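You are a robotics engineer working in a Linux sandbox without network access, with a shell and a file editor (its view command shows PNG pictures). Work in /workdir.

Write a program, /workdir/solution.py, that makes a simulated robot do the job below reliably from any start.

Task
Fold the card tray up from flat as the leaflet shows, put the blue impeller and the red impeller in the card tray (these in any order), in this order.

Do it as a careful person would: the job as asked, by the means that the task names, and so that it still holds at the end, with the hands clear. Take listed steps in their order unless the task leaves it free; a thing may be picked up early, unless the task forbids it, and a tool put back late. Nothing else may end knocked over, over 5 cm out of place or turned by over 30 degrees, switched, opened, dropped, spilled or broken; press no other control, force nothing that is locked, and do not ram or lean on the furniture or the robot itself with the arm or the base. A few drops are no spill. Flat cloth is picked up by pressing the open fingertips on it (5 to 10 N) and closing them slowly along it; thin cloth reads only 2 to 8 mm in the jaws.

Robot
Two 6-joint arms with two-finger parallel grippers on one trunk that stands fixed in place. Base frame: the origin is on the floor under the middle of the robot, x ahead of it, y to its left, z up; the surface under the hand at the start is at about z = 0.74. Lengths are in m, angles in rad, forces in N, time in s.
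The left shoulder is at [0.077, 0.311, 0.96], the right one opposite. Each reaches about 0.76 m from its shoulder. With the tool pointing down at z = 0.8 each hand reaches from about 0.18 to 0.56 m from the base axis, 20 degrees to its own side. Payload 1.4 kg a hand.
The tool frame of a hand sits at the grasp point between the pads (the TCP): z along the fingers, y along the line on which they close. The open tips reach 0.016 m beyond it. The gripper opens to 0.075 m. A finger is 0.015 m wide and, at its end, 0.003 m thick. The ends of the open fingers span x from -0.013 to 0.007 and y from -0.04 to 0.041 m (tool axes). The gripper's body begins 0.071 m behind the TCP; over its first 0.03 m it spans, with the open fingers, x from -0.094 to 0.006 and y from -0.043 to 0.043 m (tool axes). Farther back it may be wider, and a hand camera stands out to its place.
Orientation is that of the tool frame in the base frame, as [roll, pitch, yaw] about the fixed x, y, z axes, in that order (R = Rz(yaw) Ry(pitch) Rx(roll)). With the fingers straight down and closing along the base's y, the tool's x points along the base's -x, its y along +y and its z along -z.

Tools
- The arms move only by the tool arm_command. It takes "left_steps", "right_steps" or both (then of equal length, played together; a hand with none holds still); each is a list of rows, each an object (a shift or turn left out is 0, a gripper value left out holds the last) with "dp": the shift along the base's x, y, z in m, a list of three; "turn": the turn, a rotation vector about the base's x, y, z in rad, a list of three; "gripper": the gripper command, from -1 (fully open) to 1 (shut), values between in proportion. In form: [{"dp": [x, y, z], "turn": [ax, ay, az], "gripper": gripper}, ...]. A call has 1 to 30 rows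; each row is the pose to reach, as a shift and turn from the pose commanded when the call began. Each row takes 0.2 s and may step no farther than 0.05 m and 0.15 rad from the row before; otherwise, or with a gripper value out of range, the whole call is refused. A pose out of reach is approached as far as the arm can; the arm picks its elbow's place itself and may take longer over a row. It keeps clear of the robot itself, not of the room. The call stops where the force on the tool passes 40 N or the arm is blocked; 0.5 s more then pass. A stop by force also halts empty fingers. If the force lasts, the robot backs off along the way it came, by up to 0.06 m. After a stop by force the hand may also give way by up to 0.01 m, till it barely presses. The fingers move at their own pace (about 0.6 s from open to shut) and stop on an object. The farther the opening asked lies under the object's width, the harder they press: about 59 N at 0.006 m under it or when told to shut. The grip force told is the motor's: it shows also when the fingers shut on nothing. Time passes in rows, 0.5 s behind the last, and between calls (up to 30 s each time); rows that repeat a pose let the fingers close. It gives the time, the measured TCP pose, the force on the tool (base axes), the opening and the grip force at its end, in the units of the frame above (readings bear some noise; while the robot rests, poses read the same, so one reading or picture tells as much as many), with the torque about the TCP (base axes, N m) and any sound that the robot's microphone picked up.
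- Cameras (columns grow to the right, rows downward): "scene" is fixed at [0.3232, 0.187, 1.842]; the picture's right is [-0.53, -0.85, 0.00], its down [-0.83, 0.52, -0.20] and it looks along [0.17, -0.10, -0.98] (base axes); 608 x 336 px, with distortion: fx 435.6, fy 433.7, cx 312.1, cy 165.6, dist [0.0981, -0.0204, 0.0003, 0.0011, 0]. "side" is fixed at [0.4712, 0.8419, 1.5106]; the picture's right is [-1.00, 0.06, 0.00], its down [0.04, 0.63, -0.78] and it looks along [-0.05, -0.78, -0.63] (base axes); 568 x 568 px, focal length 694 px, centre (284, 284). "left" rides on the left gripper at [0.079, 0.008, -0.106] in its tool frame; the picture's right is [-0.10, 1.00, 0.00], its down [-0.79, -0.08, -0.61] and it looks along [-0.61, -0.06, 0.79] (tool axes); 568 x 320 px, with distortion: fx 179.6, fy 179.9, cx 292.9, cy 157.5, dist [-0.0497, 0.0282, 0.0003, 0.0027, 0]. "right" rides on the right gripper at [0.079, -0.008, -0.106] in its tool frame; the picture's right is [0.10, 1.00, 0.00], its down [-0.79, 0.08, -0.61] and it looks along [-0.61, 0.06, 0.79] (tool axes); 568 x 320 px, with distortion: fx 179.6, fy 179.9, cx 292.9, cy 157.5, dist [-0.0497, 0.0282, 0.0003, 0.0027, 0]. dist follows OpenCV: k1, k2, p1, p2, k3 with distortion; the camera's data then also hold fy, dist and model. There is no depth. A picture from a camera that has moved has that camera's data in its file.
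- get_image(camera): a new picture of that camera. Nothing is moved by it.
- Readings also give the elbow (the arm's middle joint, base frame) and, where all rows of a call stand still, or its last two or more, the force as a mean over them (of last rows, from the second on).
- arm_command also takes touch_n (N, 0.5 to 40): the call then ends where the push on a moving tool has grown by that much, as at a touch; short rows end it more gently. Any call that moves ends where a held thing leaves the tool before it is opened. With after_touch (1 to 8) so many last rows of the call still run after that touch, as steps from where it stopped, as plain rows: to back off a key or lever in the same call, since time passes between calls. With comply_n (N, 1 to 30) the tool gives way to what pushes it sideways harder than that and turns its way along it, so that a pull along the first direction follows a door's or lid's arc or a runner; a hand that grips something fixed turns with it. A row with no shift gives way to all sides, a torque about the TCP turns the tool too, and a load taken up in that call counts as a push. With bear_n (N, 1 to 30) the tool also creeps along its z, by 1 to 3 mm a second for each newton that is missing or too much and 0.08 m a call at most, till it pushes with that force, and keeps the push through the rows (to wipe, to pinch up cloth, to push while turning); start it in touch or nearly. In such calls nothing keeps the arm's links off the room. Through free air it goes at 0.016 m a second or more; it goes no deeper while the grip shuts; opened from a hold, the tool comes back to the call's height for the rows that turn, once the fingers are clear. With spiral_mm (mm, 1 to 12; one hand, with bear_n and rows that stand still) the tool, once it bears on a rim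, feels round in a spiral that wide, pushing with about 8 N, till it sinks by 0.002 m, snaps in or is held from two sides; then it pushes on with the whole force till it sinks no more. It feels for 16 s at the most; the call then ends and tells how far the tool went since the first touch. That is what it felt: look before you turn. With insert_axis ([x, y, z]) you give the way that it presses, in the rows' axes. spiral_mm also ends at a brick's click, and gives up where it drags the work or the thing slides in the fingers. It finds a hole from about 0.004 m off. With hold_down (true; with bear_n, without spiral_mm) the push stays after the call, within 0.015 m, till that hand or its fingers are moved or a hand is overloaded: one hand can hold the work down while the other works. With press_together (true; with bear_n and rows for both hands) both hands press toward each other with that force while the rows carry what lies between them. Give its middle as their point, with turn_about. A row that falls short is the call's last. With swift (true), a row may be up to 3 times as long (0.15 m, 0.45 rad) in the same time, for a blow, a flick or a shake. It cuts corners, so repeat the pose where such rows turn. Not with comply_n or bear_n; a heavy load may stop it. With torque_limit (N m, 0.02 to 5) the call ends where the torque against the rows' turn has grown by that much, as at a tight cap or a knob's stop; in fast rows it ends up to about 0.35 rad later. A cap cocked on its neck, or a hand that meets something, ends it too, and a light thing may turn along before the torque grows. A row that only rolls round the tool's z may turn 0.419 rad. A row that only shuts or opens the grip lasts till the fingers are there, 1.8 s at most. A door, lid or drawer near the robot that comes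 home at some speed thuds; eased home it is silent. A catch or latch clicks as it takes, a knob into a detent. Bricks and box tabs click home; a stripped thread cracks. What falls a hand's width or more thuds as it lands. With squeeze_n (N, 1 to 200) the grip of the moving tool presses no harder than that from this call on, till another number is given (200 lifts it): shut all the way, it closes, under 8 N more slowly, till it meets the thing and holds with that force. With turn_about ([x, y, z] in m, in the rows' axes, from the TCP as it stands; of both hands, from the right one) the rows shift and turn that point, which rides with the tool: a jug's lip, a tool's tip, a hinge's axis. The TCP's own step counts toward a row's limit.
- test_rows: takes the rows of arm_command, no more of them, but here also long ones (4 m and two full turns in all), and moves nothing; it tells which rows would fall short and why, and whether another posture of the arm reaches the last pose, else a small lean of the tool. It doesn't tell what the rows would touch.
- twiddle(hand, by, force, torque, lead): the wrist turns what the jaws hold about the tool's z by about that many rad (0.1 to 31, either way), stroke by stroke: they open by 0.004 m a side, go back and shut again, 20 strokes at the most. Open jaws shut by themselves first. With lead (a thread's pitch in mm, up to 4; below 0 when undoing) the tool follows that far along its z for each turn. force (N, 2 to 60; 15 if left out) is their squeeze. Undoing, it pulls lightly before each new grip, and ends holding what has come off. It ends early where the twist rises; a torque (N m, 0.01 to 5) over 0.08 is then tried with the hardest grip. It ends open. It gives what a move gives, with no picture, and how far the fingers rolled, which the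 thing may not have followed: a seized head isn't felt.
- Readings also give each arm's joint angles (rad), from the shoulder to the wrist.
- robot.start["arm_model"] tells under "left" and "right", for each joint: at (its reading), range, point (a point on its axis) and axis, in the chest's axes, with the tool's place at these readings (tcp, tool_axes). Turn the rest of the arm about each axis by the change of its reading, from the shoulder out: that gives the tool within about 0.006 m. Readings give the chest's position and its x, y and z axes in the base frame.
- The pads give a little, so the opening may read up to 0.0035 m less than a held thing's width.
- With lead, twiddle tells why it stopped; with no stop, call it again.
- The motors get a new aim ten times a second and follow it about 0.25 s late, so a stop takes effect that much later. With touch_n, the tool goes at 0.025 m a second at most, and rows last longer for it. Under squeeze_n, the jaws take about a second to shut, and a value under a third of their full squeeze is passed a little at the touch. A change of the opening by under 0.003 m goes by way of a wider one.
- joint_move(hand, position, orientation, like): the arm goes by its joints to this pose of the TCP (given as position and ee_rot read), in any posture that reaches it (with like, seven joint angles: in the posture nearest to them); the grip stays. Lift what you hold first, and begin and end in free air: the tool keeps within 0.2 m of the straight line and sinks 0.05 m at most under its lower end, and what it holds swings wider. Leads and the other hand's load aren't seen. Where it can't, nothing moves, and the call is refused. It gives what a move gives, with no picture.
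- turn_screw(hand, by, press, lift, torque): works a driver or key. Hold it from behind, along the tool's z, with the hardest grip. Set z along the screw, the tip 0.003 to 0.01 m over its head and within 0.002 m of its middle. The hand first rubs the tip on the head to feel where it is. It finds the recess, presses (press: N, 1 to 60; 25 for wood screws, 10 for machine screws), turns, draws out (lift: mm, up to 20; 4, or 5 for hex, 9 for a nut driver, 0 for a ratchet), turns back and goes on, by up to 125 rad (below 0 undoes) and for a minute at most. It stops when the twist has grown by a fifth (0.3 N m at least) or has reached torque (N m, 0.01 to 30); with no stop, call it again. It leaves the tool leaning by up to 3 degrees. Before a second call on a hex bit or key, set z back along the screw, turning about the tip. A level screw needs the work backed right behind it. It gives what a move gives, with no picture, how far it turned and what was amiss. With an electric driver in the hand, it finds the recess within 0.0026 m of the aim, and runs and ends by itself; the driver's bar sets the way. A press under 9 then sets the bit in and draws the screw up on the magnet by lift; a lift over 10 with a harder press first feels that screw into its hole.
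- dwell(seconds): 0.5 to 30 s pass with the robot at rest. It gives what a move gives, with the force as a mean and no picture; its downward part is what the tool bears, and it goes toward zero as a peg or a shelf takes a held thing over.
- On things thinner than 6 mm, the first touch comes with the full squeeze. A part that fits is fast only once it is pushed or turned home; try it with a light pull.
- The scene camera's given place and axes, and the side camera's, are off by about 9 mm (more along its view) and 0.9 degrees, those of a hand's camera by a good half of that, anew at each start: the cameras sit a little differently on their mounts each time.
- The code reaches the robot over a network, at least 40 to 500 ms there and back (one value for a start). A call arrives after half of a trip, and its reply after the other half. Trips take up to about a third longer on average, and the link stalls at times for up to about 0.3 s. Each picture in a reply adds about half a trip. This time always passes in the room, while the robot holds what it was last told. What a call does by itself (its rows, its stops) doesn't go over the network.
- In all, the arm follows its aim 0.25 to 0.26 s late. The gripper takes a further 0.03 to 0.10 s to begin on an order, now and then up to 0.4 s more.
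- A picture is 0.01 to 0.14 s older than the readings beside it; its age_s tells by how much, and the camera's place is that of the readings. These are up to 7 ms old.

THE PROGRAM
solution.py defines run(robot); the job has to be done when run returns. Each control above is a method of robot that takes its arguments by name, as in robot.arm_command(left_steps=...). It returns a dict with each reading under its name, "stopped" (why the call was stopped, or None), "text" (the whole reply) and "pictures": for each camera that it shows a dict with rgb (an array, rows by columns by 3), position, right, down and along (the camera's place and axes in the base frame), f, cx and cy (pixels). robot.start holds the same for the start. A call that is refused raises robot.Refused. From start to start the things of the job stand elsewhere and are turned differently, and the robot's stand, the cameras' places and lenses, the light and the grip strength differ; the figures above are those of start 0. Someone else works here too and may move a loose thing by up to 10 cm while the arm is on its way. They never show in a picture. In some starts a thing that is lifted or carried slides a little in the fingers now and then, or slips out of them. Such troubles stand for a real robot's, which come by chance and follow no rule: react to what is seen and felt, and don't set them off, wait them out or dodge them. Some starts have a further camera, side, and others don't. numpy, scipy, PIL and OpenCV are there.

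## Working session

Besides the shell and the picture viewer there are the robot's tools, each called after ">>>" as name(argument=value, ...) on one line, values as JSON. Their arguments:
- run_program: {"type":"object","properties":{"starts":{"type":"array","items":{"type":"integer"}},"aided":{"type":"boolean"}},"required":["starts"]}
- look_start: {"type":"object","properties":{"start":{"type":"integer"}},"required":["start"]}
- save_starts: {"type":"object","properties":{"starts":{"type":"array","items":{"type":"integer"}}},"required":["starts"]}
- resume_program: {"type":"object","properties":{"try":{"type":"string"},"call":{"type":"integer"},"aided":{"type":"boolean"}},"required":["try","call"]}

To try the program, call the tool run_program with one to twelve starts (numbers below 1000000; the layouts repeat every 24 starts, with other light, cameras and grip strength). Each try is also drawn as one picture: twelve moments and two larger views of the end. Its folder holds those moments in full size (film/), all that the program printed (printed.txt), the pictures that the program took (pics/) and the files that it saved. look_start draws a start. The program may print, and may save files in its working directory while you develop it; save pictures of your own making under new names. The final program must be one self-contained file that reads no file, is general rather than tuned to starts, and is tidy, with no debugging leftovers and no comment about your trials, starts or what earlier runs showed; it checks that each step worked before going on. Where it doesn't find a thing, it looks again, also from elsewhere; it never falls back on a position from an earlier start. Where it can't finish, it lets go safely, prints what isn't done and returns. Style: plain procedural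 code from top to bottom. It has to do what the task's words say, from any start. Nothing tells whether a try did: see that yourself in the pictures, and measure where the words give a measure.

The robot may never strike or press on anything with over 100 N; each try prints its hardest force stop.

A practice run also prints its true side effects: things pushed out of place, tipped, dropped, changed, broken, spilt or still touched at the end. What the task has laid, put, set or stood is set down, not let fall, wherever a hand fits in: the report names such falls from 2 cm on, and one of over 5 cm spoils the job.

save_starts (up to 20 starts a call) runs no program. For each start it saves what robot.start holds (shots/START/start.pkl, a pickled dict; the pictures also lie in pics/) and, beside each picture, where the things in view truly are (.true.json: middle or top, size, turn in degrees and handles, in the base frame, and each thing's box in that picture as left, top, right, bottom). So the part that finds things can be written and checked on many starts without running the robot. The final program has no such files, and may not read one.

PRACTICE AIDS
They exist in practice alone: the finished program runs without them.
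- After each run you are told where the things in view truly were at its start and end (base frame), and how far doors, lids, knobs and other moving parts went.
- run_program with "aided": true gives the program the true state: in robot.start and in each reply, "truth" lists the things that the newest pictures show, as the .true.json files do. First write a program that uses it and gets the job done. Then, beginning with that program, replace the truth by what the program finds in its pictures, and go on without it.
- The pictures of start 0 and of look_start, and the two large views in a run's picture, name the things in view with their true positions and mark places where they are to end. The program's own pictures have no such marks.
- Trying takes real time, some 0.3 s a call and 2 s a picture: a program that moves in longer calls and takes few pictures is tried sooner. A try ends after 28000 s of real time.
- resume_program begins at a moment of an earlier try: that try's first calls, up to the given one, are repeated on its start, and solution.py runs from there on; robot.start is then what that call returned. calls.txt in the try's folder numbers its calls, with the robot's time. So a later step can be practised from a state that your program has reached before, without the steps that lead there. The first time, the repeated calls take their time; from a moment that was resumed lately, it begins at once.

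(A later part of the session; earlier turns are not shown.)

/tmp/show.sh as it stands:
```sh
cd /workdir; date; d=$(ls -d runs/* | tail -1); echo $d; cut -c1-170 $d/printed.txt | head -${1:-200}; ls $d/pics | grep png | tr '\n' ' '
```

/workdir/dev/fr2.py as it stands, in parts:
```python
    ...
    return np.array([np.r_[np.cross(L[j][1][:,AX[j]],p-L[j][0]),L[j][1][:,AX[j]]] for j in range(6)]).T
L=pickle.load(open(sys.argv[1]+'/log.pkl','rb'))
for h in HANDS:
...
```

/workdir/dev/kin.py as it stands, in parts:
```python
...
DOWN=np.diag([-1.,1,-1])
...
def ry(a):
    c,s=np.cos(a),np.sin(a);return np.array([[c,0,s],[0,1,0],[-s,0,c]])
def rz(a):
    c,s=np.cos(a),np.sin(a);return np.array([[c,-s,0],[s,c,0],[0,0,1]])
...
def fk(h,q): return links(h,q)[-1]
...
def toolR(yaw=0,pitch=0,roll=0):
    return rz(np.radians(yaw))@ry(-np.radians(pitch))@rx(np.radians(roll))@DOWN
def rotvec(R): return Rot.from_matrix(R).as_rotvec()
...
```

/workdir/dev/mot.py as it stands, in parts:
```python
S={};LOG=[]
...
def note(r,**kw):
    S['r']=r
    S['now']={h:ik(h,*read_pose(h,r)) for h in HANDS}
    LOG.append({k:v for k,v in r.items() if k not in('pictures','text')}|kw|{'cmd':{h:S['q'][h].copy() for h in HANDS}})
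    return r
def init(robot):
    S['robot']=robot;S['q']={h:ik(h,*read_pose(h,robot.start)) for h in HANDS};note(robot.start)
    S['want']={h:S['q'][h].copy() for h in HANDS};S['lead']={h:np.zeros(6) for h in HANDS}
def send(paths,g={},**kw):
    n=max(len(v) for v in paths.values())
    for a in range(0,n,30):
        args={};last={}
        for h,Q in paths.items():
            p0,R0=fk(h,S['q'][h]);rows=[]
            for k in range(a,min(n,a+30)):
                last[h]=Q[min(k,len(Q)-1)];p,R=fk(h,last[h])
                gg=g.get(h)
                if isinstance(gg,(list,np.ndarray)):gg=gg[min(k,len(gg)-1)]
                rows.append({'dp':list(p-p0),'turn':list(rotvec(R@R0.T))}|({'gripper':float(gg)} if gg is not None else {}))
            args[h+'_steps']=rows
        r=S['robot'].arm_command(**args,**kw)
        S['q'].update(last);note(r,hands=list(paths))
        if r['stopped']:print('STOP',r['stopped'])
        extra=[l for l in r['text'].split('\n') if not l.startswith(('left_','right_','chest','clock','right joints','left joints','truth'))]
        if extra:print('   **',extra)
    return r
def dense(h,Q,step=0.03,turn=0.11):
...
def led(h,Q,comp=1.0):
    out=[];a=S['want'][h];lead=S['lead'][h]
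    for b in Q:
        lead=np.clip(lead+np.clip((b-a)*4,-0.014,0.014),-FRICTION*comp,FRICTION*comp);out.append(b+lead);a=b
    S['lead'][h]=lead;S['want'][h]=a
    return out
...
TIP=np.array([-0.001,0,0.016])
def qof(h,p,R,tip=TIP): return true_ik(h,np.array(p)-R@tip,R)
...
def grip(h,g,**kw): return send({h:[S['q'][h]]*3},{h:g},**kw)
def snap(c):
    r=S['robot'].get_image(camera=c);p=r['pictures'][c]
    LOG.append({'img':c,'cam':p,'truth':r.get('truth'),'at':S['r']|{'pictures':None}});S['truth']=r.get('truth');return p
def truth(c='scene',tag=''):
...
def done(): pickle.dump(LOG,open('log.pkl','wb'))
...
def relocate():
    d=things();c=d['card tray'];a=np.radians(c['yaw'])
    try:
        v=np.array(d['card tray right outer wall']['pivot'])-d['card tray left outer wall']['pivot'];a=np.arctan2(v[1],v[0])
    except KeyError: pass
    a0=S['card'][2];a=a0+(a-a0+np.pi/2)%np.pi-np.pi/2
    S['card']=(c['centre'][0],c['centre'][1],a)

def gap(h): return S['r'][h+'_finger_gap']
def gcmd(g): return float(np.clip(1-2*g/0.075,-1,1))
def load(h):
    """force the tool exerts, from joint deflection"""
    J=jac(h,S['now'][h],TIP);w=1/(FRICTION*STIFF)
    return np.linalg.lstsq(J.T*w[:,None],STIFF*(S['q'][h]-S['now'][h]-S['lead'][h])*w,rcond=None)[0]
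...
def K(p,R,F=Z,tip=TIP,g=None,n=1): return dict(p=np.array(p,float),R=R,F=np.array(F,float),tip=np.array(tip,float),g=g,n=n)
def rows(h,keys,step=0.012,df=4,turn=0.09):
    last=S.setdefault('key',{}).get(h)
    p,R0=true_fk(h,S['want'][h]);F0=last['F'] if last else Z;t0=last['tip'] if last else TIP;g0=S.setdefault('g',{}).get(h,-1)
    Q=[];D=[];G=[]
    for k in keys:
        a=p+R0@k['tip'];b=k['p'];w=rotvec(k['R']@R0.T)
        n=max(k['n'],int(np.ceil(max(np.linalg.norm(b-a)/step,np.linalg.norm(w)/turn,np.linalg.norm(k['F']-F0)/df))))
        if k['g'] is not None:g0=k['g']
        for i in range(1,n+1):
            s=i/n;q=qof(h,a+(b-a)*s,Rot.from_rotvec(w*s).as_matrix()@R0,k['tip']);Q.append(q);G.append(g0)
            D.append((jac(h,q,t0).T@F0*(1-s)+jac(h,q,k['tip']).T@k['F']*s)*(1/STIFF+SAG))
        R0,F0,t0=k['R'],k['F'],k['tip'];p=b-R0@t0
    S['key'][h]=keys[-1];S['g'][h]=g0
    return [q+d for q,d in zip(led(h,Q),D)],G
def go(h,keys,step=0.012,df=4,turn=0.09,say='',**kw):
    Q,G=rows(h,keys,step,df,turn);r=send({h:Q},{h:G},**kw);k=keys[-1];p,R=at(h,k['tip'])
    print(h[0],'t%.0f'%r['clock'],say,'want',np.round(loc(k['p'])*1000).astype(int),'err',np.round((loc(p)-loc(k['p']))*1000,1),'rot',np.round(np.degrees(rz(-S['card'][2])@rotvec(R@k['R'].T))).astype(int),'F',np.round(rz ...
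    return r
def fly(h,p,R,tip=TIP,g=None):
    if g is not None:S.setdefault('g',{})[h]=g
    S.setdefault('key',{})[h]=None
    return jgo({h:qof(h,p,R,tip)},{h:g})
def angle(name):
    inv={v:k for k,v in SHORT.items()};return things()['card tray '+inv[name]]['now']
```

```bash
cd /workdir/dev; python3 - <<'E'
s=open('mot.py').read()
s=s.replace("        if extra:print('   **',extra)\n","""        extra=[l for l in extra if not l.startswith('stops so far')]
        if extra:print('   **',extra)
        if r['stopped'] or 'out of reach' in r['text']:
            for h in paths: S['q'][h]=S['now'][h].copy();S['want'][h]=S['now'][h].copy();S['lead'][h]=np.zeros(6)
            raise RuntimeError('short')
""")
s=s.replace("def go(h,keys,step=0.012,df=4,turn=0.09,say='',**kw):\n","def go(h,keys,step=0.012,df=4,turn=0.09,say='',**kw):\n    if S.get('dry'):\n        for k in keys:q=qof(h,k['p'],k['R'],k['tip']);S['dry'].append((h,say,q))\n        return\n")
s=s.replace("def fly(h,p,R,tip=TIP,g=None):\n","def fly(h,p,R,tip=TIP,g=None):\n    if S.get('dry'):S['dry'].append((h,'fly',qof(h,p,R,tip)));return\n")
s=s.replace("def snap(c):\n","def snap(c):\n    if S.get('dry'):return\n")
s+='''
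def wait(t):
    if not S.get('dry'):note(S['robot'].dwell(seconds=t))
'''
open('mot.py','w').write(s)
E
cat > sk.py <<'E'
def frame(k): c=S['card'];return np.array([c[0],c[1],0.74]),rz(c[2]+k*np.pi/2)
def pt(f,n,t,z): return f[0]+f[1]@[n,t,z]/1000
def tool(f,face,P,roll): return f[1]@ry(-np.radians(roll))@rz(face*np.pi/2)@ry(-np.radians(P))@DOWN
def sind(a): return np.sin(np.radians(a))
def cosd(a): return np.cos(np.radians(a))
def gc(mm): return gcmd(mm/1000)
def pivot(h,k,D,L,t,face,P,th0,top,sq=10,N=24,a=7):
    f=frame(k);R=lambda r:tool(f,face,P,r);tA=lambda g:np.array([-1,face*g/2,16])/1000
    X=L*cosd(th0)+1.5*sind(th0);g0=min(75,X+a+6);A=lambda z:pt(f,D-a,t,z);r0=-3 if th0<3 else -1.5;F=[0,0,-N]
    go(h,[K(A(L*sind(th0)+15),R(r0),tip=tA(g0),g=gc(g0)),K(A(0),R(r0),tip=tA(g0)),K(A(2),R(r0),F,tip=tA(g0),n=2)],df=8,say='press')
    go(h,[K(A(2),R(r0),F,tip=tA(X+a),g=1,n=2)],squeeze_n=sq,say='shut')
    g=X+a if S.get('dry') else gap(h)*1000
    go(h,[K(A(2),R(r),F,tip=tA(g-a*0.2*r/30)) for r in np.linspace(r0,top*0.6,6)[1:]],say='pivot')
    go(h,[K(A(2),R(r),F,tip=tA(g-a*0.2*r/30)) for r in list(np.linspace(top*0.6,top,4)[1:])+[top]*5],say='pivot')
    go(h,[K(A(5),R(top*0.6),tip=tA(75),g=-1,n=2),K(A(25),R(0),tip=tA(75))],df=12,turn=0.14,say='free')
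def pinch(h,k,t,face,P,th0,sig):
    f=frame(k);R=tool(f,face,P,-sig);up=f[1]@[sind(sig),0,cosd(sig)];out=f[1]@[cosd(sig),0,-sind(sig)]
    edge=lambda th:pt(f,61.5+58*cosd(th)+1.5*sind(th),t,1.5+58*sind(th)-1.5*cosd(th))
    H=min(26,(58*sind(th0)-3)/cosd(sig))
    tB=lambda g:np.array([-1,-face*g/2,16])/1000+R.T@up*H/1000
    gp=lambda th:(H*sind(90-sig-th)+3)/cosd(90-sig-th)
    g0=min(72,gp(th0)+22)
    go(h,[K(edge(th0)+out*0.006+up*(H+15)/1000,R,tip=tB(g0),g=gc(g0)),K(edge(th0)+out*0.006,R,tip=tB(g0)),K(edge(th0)-out*0.003,R,tip=tB(g0),n=2)],say='straddle')
    keys=[K(edge(th0)-out*0.003,R,tip=tB(gp(th0)+4),g=gc(gp(th0)+4),n=2)]
    for th in np.linspace(th0,90-sig,7)[1:]: keys.append(K(edge(th),R,[0,0,-5],tip=tB(gp(th)),g=gc(gp(th)-3)))
    keys[-1]['g']=1;keys[-1]['n']=2;go(h,keys,say='close',squeeze_n=200)
    return np.array([-1,0,16])/1000-R.T@up*(58-H)/1000
def bend(h,k,t,face,P,tip,th,F=6,say='bend',n=1):
    f=frame(k);go(h,[K(pt(f,61.5,t,1.5),tool(f,face,P,th-90),[0,0,-F],tip=tip,n=n)],say=say)
def letgo(h,k,t,face,P,tip,th):
    f=frame(k);R=tool(f,face,P,th-90);p=pt(f,61.5,t,1.5)
    go(h,[K(p,R,tip=tip),K(p,R,tip=tip,g=gc(50),n=2),K(p+[0,0,0.045],R,tip=tip)],say='let go')
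def hold(h,k,n,t,yaw,P,N=20):
    f=frame(k);R=f[1]@toolR(yaw,P)
    fly(h,pt(f,n,t,90),R,g=1)
    go(h,[K(pt(f,n,t,15),R),K(pt(f,n,t,1),R),K(pt(f,n,t,2),R,[0,0,-N])],df=7,step=0.02,say='hold')
def unhold(h):
    k=S['key'][h] if not S.get('dry') else None
    if k:go(h,[K(k['p']+[0,0,0.004],k['R'],n=2),K(k['p']+[0,0,0.1],k['R'])],df=10,step=0.025,say='unhold')
def ear(h,k,s,thw,yaw,P,top=140,r=38,w=33):
    f=frame(k);R=f[1]@toolR(yaw,P);up=np.array([0,s*cosd(thw),sind(thw)]);m=np.array([0,-s*sind(thw),cosd(thw)]);n=np.array([1,0,0])
    def key(a,F):
        o=n*sind(a)-m*cosd(a);p=np.array([94.9,s*61.5,1.5])+up*w+(n*cosd(a)+m*sind(a))*r+o*6
        return K(pt(f,*p),R,-F*(f[1]@o))
    k0=key(-25,0);fly(h,k0['p']+[0,0,0.05],R,g=1)
    go(h,[k0]+[key(a,1.5+a/100) for a in np.linspace(0,90,7)],say='ear90',step=0.015)
    go(h,[key(a,1.5+a/100) for a in np.linspace(90,top,5)[1:]]+[key(top,1.5+top/100)]*6,say='ear top')
    k1=key(top*0.5,0)
    go(h,[key(top*0.85,1),key(top*0.7,0),k1,K(k1['p']+[0,0,0.055],R)],say='ear free',step=0.02)
E
cat > e10.py <<'E'
def ang(name,dry): return dry if S.get('dry') else angle(name)
def reloc():
    if not S.get('dry'):relocate()
def wall(h,k,name,t,face,P,top,pose,over,wait_s):
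    fly(h,pt(frame(k),90,t,100),tool(frame(k),face,P,0),g=-1)
    for i in range(5):
        reloc();th=ang(name,(0,6,14,20,20)[i])
        if th>=15:break
        pivot(h,k,61.5,58,t,face,P,th,top)
    for i in range(2):
        reloc();th=ang(name,(15,33)[i])
        tip=pinch(h,k,t,face,P,th,25 if th<25 else 10)
        if th>24:break
        bend(h,k,t,face,P,tip,80);letgo(h,k,t,face,P,tip,65)
    bend(h,k,t,face,P,tip,80,F=0)
    if pose:S['card']=pose;bend(h,k,t,face,P,tip,80,F=0,say='slid')
    bend(h,k,t,face,P,tip,over);wait(wait_s);snap(h);letgo(h,k,t,face,P,tip,78)
def job():
    S['card']=(0.452,0.013,np.radians(90.4))
    wall('right',1,'B',60,-1,18,28,(0.385,-0.03,np.radians(60)),135,5)
    wall('right',3,'F',-40,1,15,35,None,135,5)
    snap('side')
def run(robot):
    init(robot)
    try: job()
    finally: done()
E
cat > mk.py <<'E'
import sys,pickle,glob,numpy as np
src=open('kin.py').read()+open('mot.py').read()+open('sk.py').read()+open(sys.argv[1]).read()
if len(sys.argv)>2:
    L=[l for l in pickle.load(open(glob.glob(f'../runs/{sys.argv[2]}*')[0]+'/log.pkl','rb')) if 'cmd' in l]
    t=float(sys.argv[3]);l=min(L,key=lambda l:abs(l['clock']-t));print('resume at',l['clock'])
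    src=src.replace("note(robot.start)\n","note(robot.start)\n    S['q']={%s}\n"%','.join("'%s':np.array(%s)"%(h,[float(x) for x in l['cmd'][h]]) for h in('left','right')))
open('../solution.py','w').write(src)
ns={};exec(src,ns);ns['S']['dry']=[0]
try: ns['job']()
finally:
    last=None
    for h,say,q in ns['S']['dry'][1:]:
        L=ns['links'](h,q)
        if say!=last:print(h,say,np.round(q,2),'wrist',np.round(L[4][0],2),'j4',np.round(L[3][0],2))
        last=say
E
python3 mk.py e10.py | awk '!s[$0]++' | grep -v -e shut -e press -e free
```

```text
right fly [0.65 0.45 1.76 0.72 0.31 0.92] wrist [ 0.37 -0.07  1.03] j4 [ 0.35 -0.08  1.1 ]
right pivot [0.64 0.67 1.86 0.42 0.32 0.93] wrist [ 0.37 -0.07  0.93] j4 [ 0.36 -0.08  1.  ]
right pivot [0.63 0.68 1.84 0.45 0.33 0.93] wrist [ 0.38 -0.07  0.93] j4 [ 0.36 -0.08  1.  ]
right pivot [0.63 0.68 1.84 0.45 0.33 0.93] wrist [ 0.38 -0.07  0.93] j4 [ 0.37 -0.08  1.  ]
right straddle [ 0.85  0.37  2.34 -0.12 -0.04  0.84] wrist [ 0.27 -0.07  0.94] j4 [ 0.24 -0.1   1.01]
right close [ 0.82  0.49  2.32 -0.21 -0.03  0.87] wrist [ 0.28 -0.07  0.92] j4 [ 0.25 -0.1   0.98]
right bend [0.67 0.5  1.96 0.33 0.2  0.93] wrist [ 0.35 -0.07  0.97] j4 [ 0.33 -0.08  1.04]
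right let go [ 0.78  0.41  2.25 -0.06 -0.01  0.9 ] wrist [ 0.3  -0.07  0.95] j4 [ 0.27 -0.1   1.01]
right straddle [0.71 0.44 2.04 0.31 0.19 0.89] wrist [ 0.33 -0.07  0.97] j4 [ 0.31 -0.09  1.04]
right close [0.69 0.56 2.05 0.18 0.19 0.9 ] wrist [ 0.34 -0.07  0.93] j4 [ 0.32 -0.09  1.  ]
right bend [0.66 0.54 1.96 0.29 0.2  0.93] wrist [ 0.36 -0.07  0.96] j4 [ 0.34 -0.08  1.03]
right slid [ 0.89  0.39  2.21  0.19 -0.06  0.22] wrist [ 0.26 -0.05  0.96] j4 [ 0.25 -0.07  1.03]
right bend [0.39 0.87 1.64 0.85 0.87 0.64] wrist [ 0.43 -0.15  0.89] j4 [ 0.44 -0.14  0.97]
right let go [ 0.91  0.39  2.22  0.18 -0.1   0.21] wrist [ 0.26 -0.05  0.95] j4 [ 0.24 -0.07  1.02]
right fly [0.43 0.59 1.55 0.77 0.21 0.61] wrist [ 0.44 -0.12  1.03] j4 [ 0.43 -0.13  1.1 ]
right pivot [0.45 0.74 1.73 0.42 0.18 0.6 ] wrist [ 0.43 -0.12  0.93] j4 [ 0.42 -0.13  1.  ]
right pivot [0.46 0.73 1.74 0.4  0.16 0.59] wrist [ 0.43 -0.12  0.93] j4 [ 0.41 -0.12  1.  ]
right straddle [0.26 1.06 1.05 1.14 0.55 0.77] wrist [ 0.53 -0.17  0.94] j4 [ 0.53 -0.17  1.02]
right close [0.28 1.06 1.15 1.02 0.56 0.74] wrist [ 0.52 -0.17  0.92] j4 [ 0.52 -0.17  0.99]
right bend [0.41 0.72 1.57 0.72 0.35 0.61] wrist [ 0.45 -0.13  0.97] j4 [ 0.44 -0.13  1.04]
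right let go [0.31 0.94 1.23 1.04 0.56 0.71] wrist [ 0.5  -0.16  0.95] j4 [ 0.51 -0.16  1.02]
right straddle [0.37 0.77 1.46 0.79 0.36 0.65] wrist [ 0.47 -0.14  0.97] j4 [ 0.46 -0.14  1.05]
right close [0.38 0.82 1.54 0.66 0.36 0.64] wrist [ 0.47 -0.14  0.93] j4 [ 0.46 -0.14  1.01]
right bend [0.42 0.74 1.59 0.68 0.35 0.6 ] wrist [ 0.45 -0.13  0.96] j4 [ 0.44 -0.13  1.03]
right let go [0.4  0.76 1.55 0.72 0.38 0.61] wrist [ 0.46 -0.13  0.96] j4 [ 0.45 -0.13  1.03]
```

>>> run_program(starts=[16], aided=true)

```text
start 16: the program crashed; ended at 67 s after 29 calls; force stops 0; side effects: sample tray is still touched; picture: runs/013_start16/film.png
truly, at the start (base frame, m): card tray middle [0.452, 0.013, 0.741], turned 90.0 degrees; blue impeller middle [0.731, -0.324, 0.763], turned 85.0 degrees; card tray inside top [0.448, 0.013, 0.743], turned 90.0 degrees; red impeller middle [0.301, 0.288, 0.763], turned 134.0 degrees; card tray right back ear middle [0.362, 0.135, 0.741], turned to 0.0 degrees (shut 90.0, open 0.0); card tray right wall top middle [0.451, 0.173, 0.741], turned to 0.0 degrees (shut 90.0, open 0.0); card tray right outer wall middle [0.451, 0.141, 0.741], turned to 0.0 degrees (shut 90.0, open 0.0); card tray right inner wall middle [0.45, 0.205, 0.741], turned to 0.0 degrees (shut 90.0, open 0.0); card tray back wall middle [0.361, 0.013, 0.741], turned to 0.0 degrees (shut 90.0, open 0.0); card tray right front ear middle [0.54, 0.136, 0.741], turned to 0.0 degrees (shut 90.0, open 0.0); new disc middle [0.46, 0.39, 0.748], turned -82.0 degrees; card tray left back ear middle [0.363, -0.11, 0.741], turned to 0.0 degrees (shut 90.0, open 0.0); card tray front wall middle [0.542, 0.014, 0.741], turned to 0.0 degrees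 (shut 90.0, open 0.0); card tray left outer wall middle [0.453, -0.114, 0.741], turned to 0.0 degrees (shut 90.0, open 0.0); card tray left wall top middle [0.453, -0.147, 0.741], turned to 0.0 degrees (shut 90.0, open 0.0); card tray left inner wall middle [0.453, -0.178, 0.741], turned to 0.0 degrees (shut 90.0, open 0.0)
truly, at the end (base frame, m): card tray middle [0.39, -0.043, 0.741], turned 59.0 degrees; blue impeller middle [0.731, -0.324, 0.763], turned 85.0 degrees; card tray inside top [0.386, -0.041, 0.743], turned 59.0 degrees; red impeller middle [0.301, 0.288, 0.763], turned 134.0 degrees; card tray front wall middle [0.468, -0.089, 0.742], turned to 0.1 degrees (shut 90.0, open 0.0); card tray left front ear middle [0.404, -0.193, 0.742], turned to 0.7 degrees (shut 90.0, open 0.0); card tray left outer wall middle [0.325, -0.153, 0.742], turned to 0.1 degrees (shut 90.0, open 0.0); card tray back wall middle [0.331, -0.008, 0.77], turned to 77.7 degrees (shut 90.0, open 0.0); card tray left wall top middle [0.308, -0.18, 0.742], turned to -0.0 degrees (shut 90.0, open 0.0); card tray left back ear middle [0.269, -0.114, 0.769], turned to -0.2 degrees (shut 90.0, open 0.0); card tray left inner wall middle [0.292, -0.208, 0.742], turned to -0.0 degrees (shut 90.0, open 0.0); card tray right front ear middle [0.529, 0.017, 0.742], turned to 0.4 degrees (shut 90.0, open 0.0); card tray right outer wall middle [0.454, 0.067, 0.742], turned to 0.3 degrees (shut 90.0, open 0.0); card tray right back ear middle [0.394, 0.097, 0.769], turned to -0.1 degrees (shut 90.0, open 0.0); card tray right wall top middle [0.471, 0.095, 0.742], turned to -0.0 degrees (shut 90.0, open 0.0); card tray right inner wall middle [0.487, 0.122, 0.742], turned to 0.0 degrees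 (shut 90.0, open 0.0)
truly, parts that move: card tray right back ear turns from 90 (shut) to 0 (open) degrees: 0 at the start, -0.1 to 0 on the way, -0.1 at the end; card tray right wall top turns from 90 (shut) to 0 (open) degrees: 0 at the start, 0 to 0 on the way, -0 at the end; card tray right outer wall turns from 90 (shut) to 0 (open) degrees: 0 at the start, 0 to 0.3 on the way, 0.3 at the end; card tray right inner wall turns from 90 (shut) to 0 (open) degrees: 0 at the start, 0 to 0 on the way, 0 at the end; card tray back wall turns from 90 (shut) to 0 (open) degrees: 0 at the start, 0 to 134.2 on the way, 77.7 at the end; card tray right front ear turns from 90 (shut) to 0 (open) degrees: 0 at the start, 0 to 0.4 on the way, 0.4 at the end; card tray left back ear turns from 90 (shut) to 0 (open) degrees: 0 at the start, -0.2 to 0.1 on the way, -0.2 at the end; card tray front wall turns from 90 (shut) to 0 (open) degrees: 0 at the start, 0 to 1.9 on the way, 0.1 at the end
e want [-60 106  36] err [ 0.4  1.4 -1.8] rot [0 0 0] F [0 0 0] gap 49.6/0 B=37 @[ 1 -2  1] 90 0
r t39 close want [-60  73  58] err [-0.3  4.9 -4.1] rot [1 0 0] F [ 0  0 -4] gap 2.3/36 B=80 @[-4  6  1] 89 0
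r t40 bend want [-60  62   1] err [ 0.1  2.5 -2.3] rot [1 0 1] F [0 0 0] gap 2.3/36 F=1 B=79 @[-2  2  3] 90 1
r t42 slid want [-60  62   1] err [ 4.1 -5.   2.4] rot [-2  0  0] F [ 0  1 -3] gap 2.3/35 F=2 B=76 lf=1 @[ 1 -6  5] 59 2
r t45 bend want [-60  62   1] err [ 0.6 -1.1 -3.4] rot [-1 -1  1] F [-1 -1 -5] gap 2.3/36 F=1 B=134 lf=1 @[-1 -4  1] 60 0
r t56 let go want [-60  62  46] err [0.4 0.1 1.6] rot [0 0 0] F [ 0  0 -1] gap 50.5/0 F=1 B=78 lf=1 @[-7 -3  1] 59 0
r t61 press want [-40 -54   2] err [-1.4  0.1  2.6] rot [-1  1  1] F [  0  -4 -27] gap 70.2/0 F=1 B=78 lf=1 @[0 0 1] 59 0
r t62 shut want [-40 -54   2] err [-1.7 -1.8  1.9] rot [-1  1  1] F [  0  -3 -27] gap 65.0/7 F=1 B=78 lf=1 @[ 0 -2  1] 59 0
r t64 pivot want [-40 -54   2] err [-3.6  7.2 -0.9] rot [1 0 1] F [ -1  -3 -21] gap 44.4/0 B=78 lf=1 @[-1 -3  1] 59 0
r t66 pivot want [-40 -54   2] err [ -6.6  21.2 -13.6] rot [4 2 2] F [ -2  -4 -22] gap 0.0/28 B=78 lf=1 @[-2 -8  1] 59 0
Traceback (most recent call last):
  File "solution.py", line 293, in run
    try: job()
         ~~~^^
  File "solution.py", line 289, in job
    wall('right',3,'F',-40,1,15,35,None,135,5)
    ~~~~^^^^^^^^^^^^^^^^^^^^^^^^^^^^^^^^^^^^^^
  File "solution.py", line 277, in wall
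    pivot(h,k,61.5,58,t,face,P,th,top)
    ~~~~~^^^^^^^^^^^^^^^^^^^^^^^^^^^^^
  File "solution.py", line 234, in pivot
    go(h,[K(A(5),R(top*0.6),tip=tA(75),g=-1,n=2),K(A(25),R(0),tip=tA(75))],df=12,turn=0.14,say='free')
    ~~^^^^^^^^^^^^^^^^^^^^^^^^^^^^^^^^^^^^^^^^^^^^^^^^^^^^^^^^^^^^^^^^^^^^^^^^^^^^^^^^^^^^^^^^^^^^^^^^
  File "solution.py", line 207, in go
    Q,G=rows(h,keys,step,df,turn);r=send({h:Q},{h:G},**kw);k=keys[-1];p,R=at(h,k['tip'])
                                    ~~~~^^^^^^^^^^^^^^^^^^
  File "solution.py", line 84, in send
    r=S['robot'].arm_command(**args,**kw)
Refused: row 1 steps farther than a row can; nothing moved
```

```bash
/tmp/show.sh 60
```

```text
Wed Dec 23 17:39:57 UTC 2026
runs/013_start16
r t8 press want [-60  54   2] err [-5.   3.4  1.6] rot [ 1  1 -1] F [  0   4 -24] gap 70.5/0  @[0 0 1] 90 0
r t9 shut want [-60  54   2] err [-8.3  6.5 -2.9] rot [ 2  2 -1] F [  0   3 -23] gap 64.1/14  @[0 3 2] 90 0
r t11 pivot want [-60  54   2] err [-7.1  3.5  1.9] rot [0 3 0] F [  1   2 -21] gap 62.1/9 B=21 @[0 3 1] 90 0
r t13 pivot want [-60  54   2] err [ -6.8 -10.7  -4.4] rot [-2  2  1] F [  1   3 -22] gap 27.5/0 B=7 @[0 4 2] 90 0
r t15 free want [-60  54  25] err [-0.1 -1.  -0.1] rot [0 0 0] F [ 0  0 -1] gap 75.1/0 B=7 @[0 5 1] 90 0
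r t17 press want [-60  54   2] err [-2.5  1.1  2. ] rot [0 0 0] F [  0   4 -21] gap 72.2/1 B=7 @[0 0 1] 90 0
r t18 shut want [-60  54   2] err [-6.1  3.1 -2.8] rot [0 2 0] F [  0   4 -21] gap 66.1/10 B=7 Lo=1 @[-1  1  2] 90 0
r t20 pivot want [-60  54   2] err [-4.6 -1.4  1.8] rot [-1  3  1] F [  0   2 -20] gap 64.7/10 B=27 Lo=1 @[-1  1  1] 90 0
r t23 pivot want [-60  54   2] err [-4.3 -2.6  2.8] rot [-1  2  1] F [  1   1 -20] gap 63.2/7 B=40 Lo=1 @[-1  0  1] 90 0
r t24 free want [-60  54  25] err [-1.1 -0.2  1.3] rot [0 0 0] F [0 0 0] gap 75.1/0 B=16 Lo=1 @[-1  0  1] 90 0
r t27 straddle want [-60 115  17] err [-0.8 12.1  0.6] rot [2 1 1] F [ 2 -5 -8] gap 45.2/1 B=16 Lo=1 @[0 0 1] 90 0
r t30 close want [-60  87  53] err [-0.5 -3.8  2.3] rot [-1  0  0] F [ 0  1 -5] gap 2.3/53 B=62 @[-3 -9  1] 88 0
r t31 bend want [-60  62   1] err [-0.4 -4.5  2.4] rot [-1  0  0] F [ 0  1 -6] gap 2.0/52 B=78 @[-3 -8  1] 88 0
r t34 let go want [-60  62  46] err [-0.4  0.2  0.6] rot [0 0 0] F [0 0 0] gap 49.6/0 B=37 @[ -2 -17   1] 90 0
r t36 straddle want [-60 106  36] err [ 0.4  1.4 -1.8] rot [0 0 0] F [0 0 0] gap 49.6/0 B=37 @[ 1 -2  1] 90 0
r t39 close want [-60  73  58] err [-0.3  4.9 -4.1] rot [1 0 0] F [ 0  0 -4] gap 2.3/36 B=80 @[-4  6  1] 89 0
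r t40 bend want [-60  62   1] err [ 0.1  2.5 -2.3] rot [1 0 1] F [0 0 0] gap 2.3/36 F=1 B=79 @[-2  2  3] 90 1
r t42 slid want [-60  62   1] err [ 4.1 -5.   2.4] rot [-2  0  0] F [ 0  1 -3] gap 2.3/35 F=2 B=76 lf=1 @[ 1 -6  5] 59 2
r t45 bend want [-60  62   1] err [ 0.6 -1.1 -3.4] rot [-1 -1  1] F [-1 -1 -5] gap 2.3/36 F=1 B=134 lf=1 @[-1 -4  1] 60 0
r t56 let go want [-60  62  46] err [0.4 0.1 1.6] rot [0 0 0] F [ 0  0 -1] gap 50.5/0 F=1 B=78 lf=1 @[-7 -3  1] 59 0
r t61 press want [-40 -54   2] err [-1.4  0.1  2.6] rot [-1  1  1] F [  0  -4 -27] gap 70.2/0 F=1 B=78 lf=1 @[0 0 1] 59 0
r t62 shut want [-40 -54   2] err [-1.7 -1.8  1.9] rot [-1  1  1] F [  0  -3 -27] gap 65.0/7 F=1 B=78 lf=1 @[ 0 -2  1] 59 0
r t64 pivot want [-40 -54   2] err [-3.6  7.2 -0.9] rot [1 0 1] F [ -1  -3 -21] gap 44.4/0 B=78 lf=1 @[-1 -3  1] 59 0
r t66 pivot want [-40 -54   2] err [ -6.6  21.2 -13.6] rot [4 2 2] F [ -2  -4 -22] gap 0.0/28 B=78 lf=1 @[-2 -8  1] 59 0
Traceback (most recent call last):
  File "solution.py", line 293, in run
    try: job()
         ~~~^^
  File "solution.py", line 289, in job
    wall('right',3,'F',-40,1,15,35,None,135,5)
    ~~~~^^^^^^^^^^^^^^^^^^^^^^^^^^^^^^^^^^^^^^
  File "solution.py", line 277, in wall
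    pivot(h,k,61.5,58,t,face,P,th,top)
    ~~~~~^^^^^^^^^^^^^^^^^^^^^^^^^^^^^
  File "solution.py", line 234, in pivot
    go(h,[K(A(5),R(top*0.6),tip=tA(75),g=-1,n=2),K(A(25),R(0),tip=tA(75))],df=12,turn=0.14,say='free')
    ~~^^^^^^^^^^^^^^^^^^^^^^^^^^^^^^^^^^^^^^^^^^^^^^^^^^^^^^^^^^^^^^^^^^^^^^^^^^^^^^^^^^^^^^^^^^^^^^^^
  File "solution.py", line 207, in go
    Q,G=rows(h,keys,step,df,turn);r=send({h:Q},{h:G},**kw);k=keys[-1];p,R=at(h,k['tip'])
                                    ~~~~^^^^^^^^^^^^^^^^^^
  File "solution.py", line 84, in send
    r=S['robot'].arm_command(**args,**kw)
Refused: row 1 steps farther than a row can; nothing moved
000_left.png 000_right.png 000_scene.png 000_side.png 030_right.png 
```

```bash
cd /workdir/dev; python3 - <<'E'
s=open('mot.py').read()
s=s.replace("    return [q+d for q,d in zip(led(h,Q),D)],G\n","""    out=[];GG=[];a=S['q'][h]
    for q,d,g in zip(led(h,Q),D,G):
        b=q+d;(p0,R0),(p1,R1)=fk(h,a),fk(h,b);n=int(max(np.linalg.norm(p1-p0)/0.045,np.linalg.norm(rotvec(R1@R0.T))/0.14))+1
        out+=[a+(b-a)*(i+1)/n for i in range(n)];GG+=[g]*n;a=b
    return out,GG
""")
open('mot.py','w').write(s)
s=open('sk.py').read()
a=s.index('def pivot');b=s.index('def pinch')
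s=s[:a]+'''def pivot(h,k,D,L,t,face,P,th0,top,sq=11,N=24,a=7):
    f=frame(k);R=lambda r:tool(f,face,P,r);tA=lambda g:np.array([-1,face*g/2,16])/1000
    X=L*cosd(th0)+1.5*sind(th0);g0=min(75,X+a+6);A=lambda z:pt(f,D-a,t,z);r0=-3 if th0<8 else -1.5;F=[0,0,-N]
    share=0.25 if th0<8 else 0
    def both(g,z,F,**kw): return K(A(z)+R(r0)@(tA(g*(1-2*share))-tA(g)),R(r0),F,tip=tA(g*(1-2*share)),**kw)
    go(h,[K(A(L*sind(th0)+15),R(r0),tip=tA(g0),g=gc(g0)),K(A(1),R(r0),tip=tA(g0)),both(g0,3,F,n=2)],df=8,say='press')
    go(h,[both(X+a,3,F,g=gc(X-6),n=3)],squeeze_n=sq,say='shut')
    g=X+a if S.get('dry') else gap(h)*1000
    go(h,[K(A(3),R(r),F,tip=tA(g-a*0.2*r/30)) for r in np.linspace(r0,top*0.6,6)[1:]],say='pivot')
    go(h,[K(A(3),R(r),F,tip=tA(g-a*0.2*r/30)) for r in list(np.linspace(top*0.6,top,4)[1:])+[top]*5],say='pivot')
    go(h,[K(A(5),R(top*0.6),tip=tA(75),g=-1,n=2),K(A(25),R(0),tip=tA(75))],df=12,turn=0.14,say='free')
'''+s[b:]
s=s.replace("(58*sind(th0)-3)/cosd(sig)","(58*sind(th0)-5.5)/cosd(sig)")
open('sk.py','w').write(s)
s=open('e10.py').read()
s=s.replace("S['card']=(0.452,0.013,np.radians(90.4))\n    wall('right',1,'B',60,-1,18,28,(0.385,-0.03,np.radians(60)),135,5)","S['card']=(0.39,-0.04,np.radians(59));reloc()")
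open('e11.py','w').write(s)
E
grep -n " 5[5-7]\.. s" ../runs/013_start16/calls.txt; python3 mk.py e11.py 013 56 | tail -4
```

```text
23:23 55.6 s arm_command
24:24 57.6 s arm_command
resume at 55.6
right fly [0.41 0.58 1.56 0.77 0.21 0.62] wrist [ 0.45 -0.13  1.03] j4 [ 0.43 -0.14  1.1 ]
right press [0.39 0.76 1.64 0.54 0.25 0.63] wrist [ 0.45 -0.14  0.94] j4 [ 0.44 -0.14  1.01]Traceback (most recent call last):
  File "/workdir/dev/mk.py", line 9, in <module>
    try: ns['job']()
         ~~~~~~~~~^^
  File "<string>", line 295, in job
  File "<string>", line 284, in wall
  File "<string>", line 237, in pivot
TypeError: pivot.<locals>.both() got multiple values for argument 'g'
```

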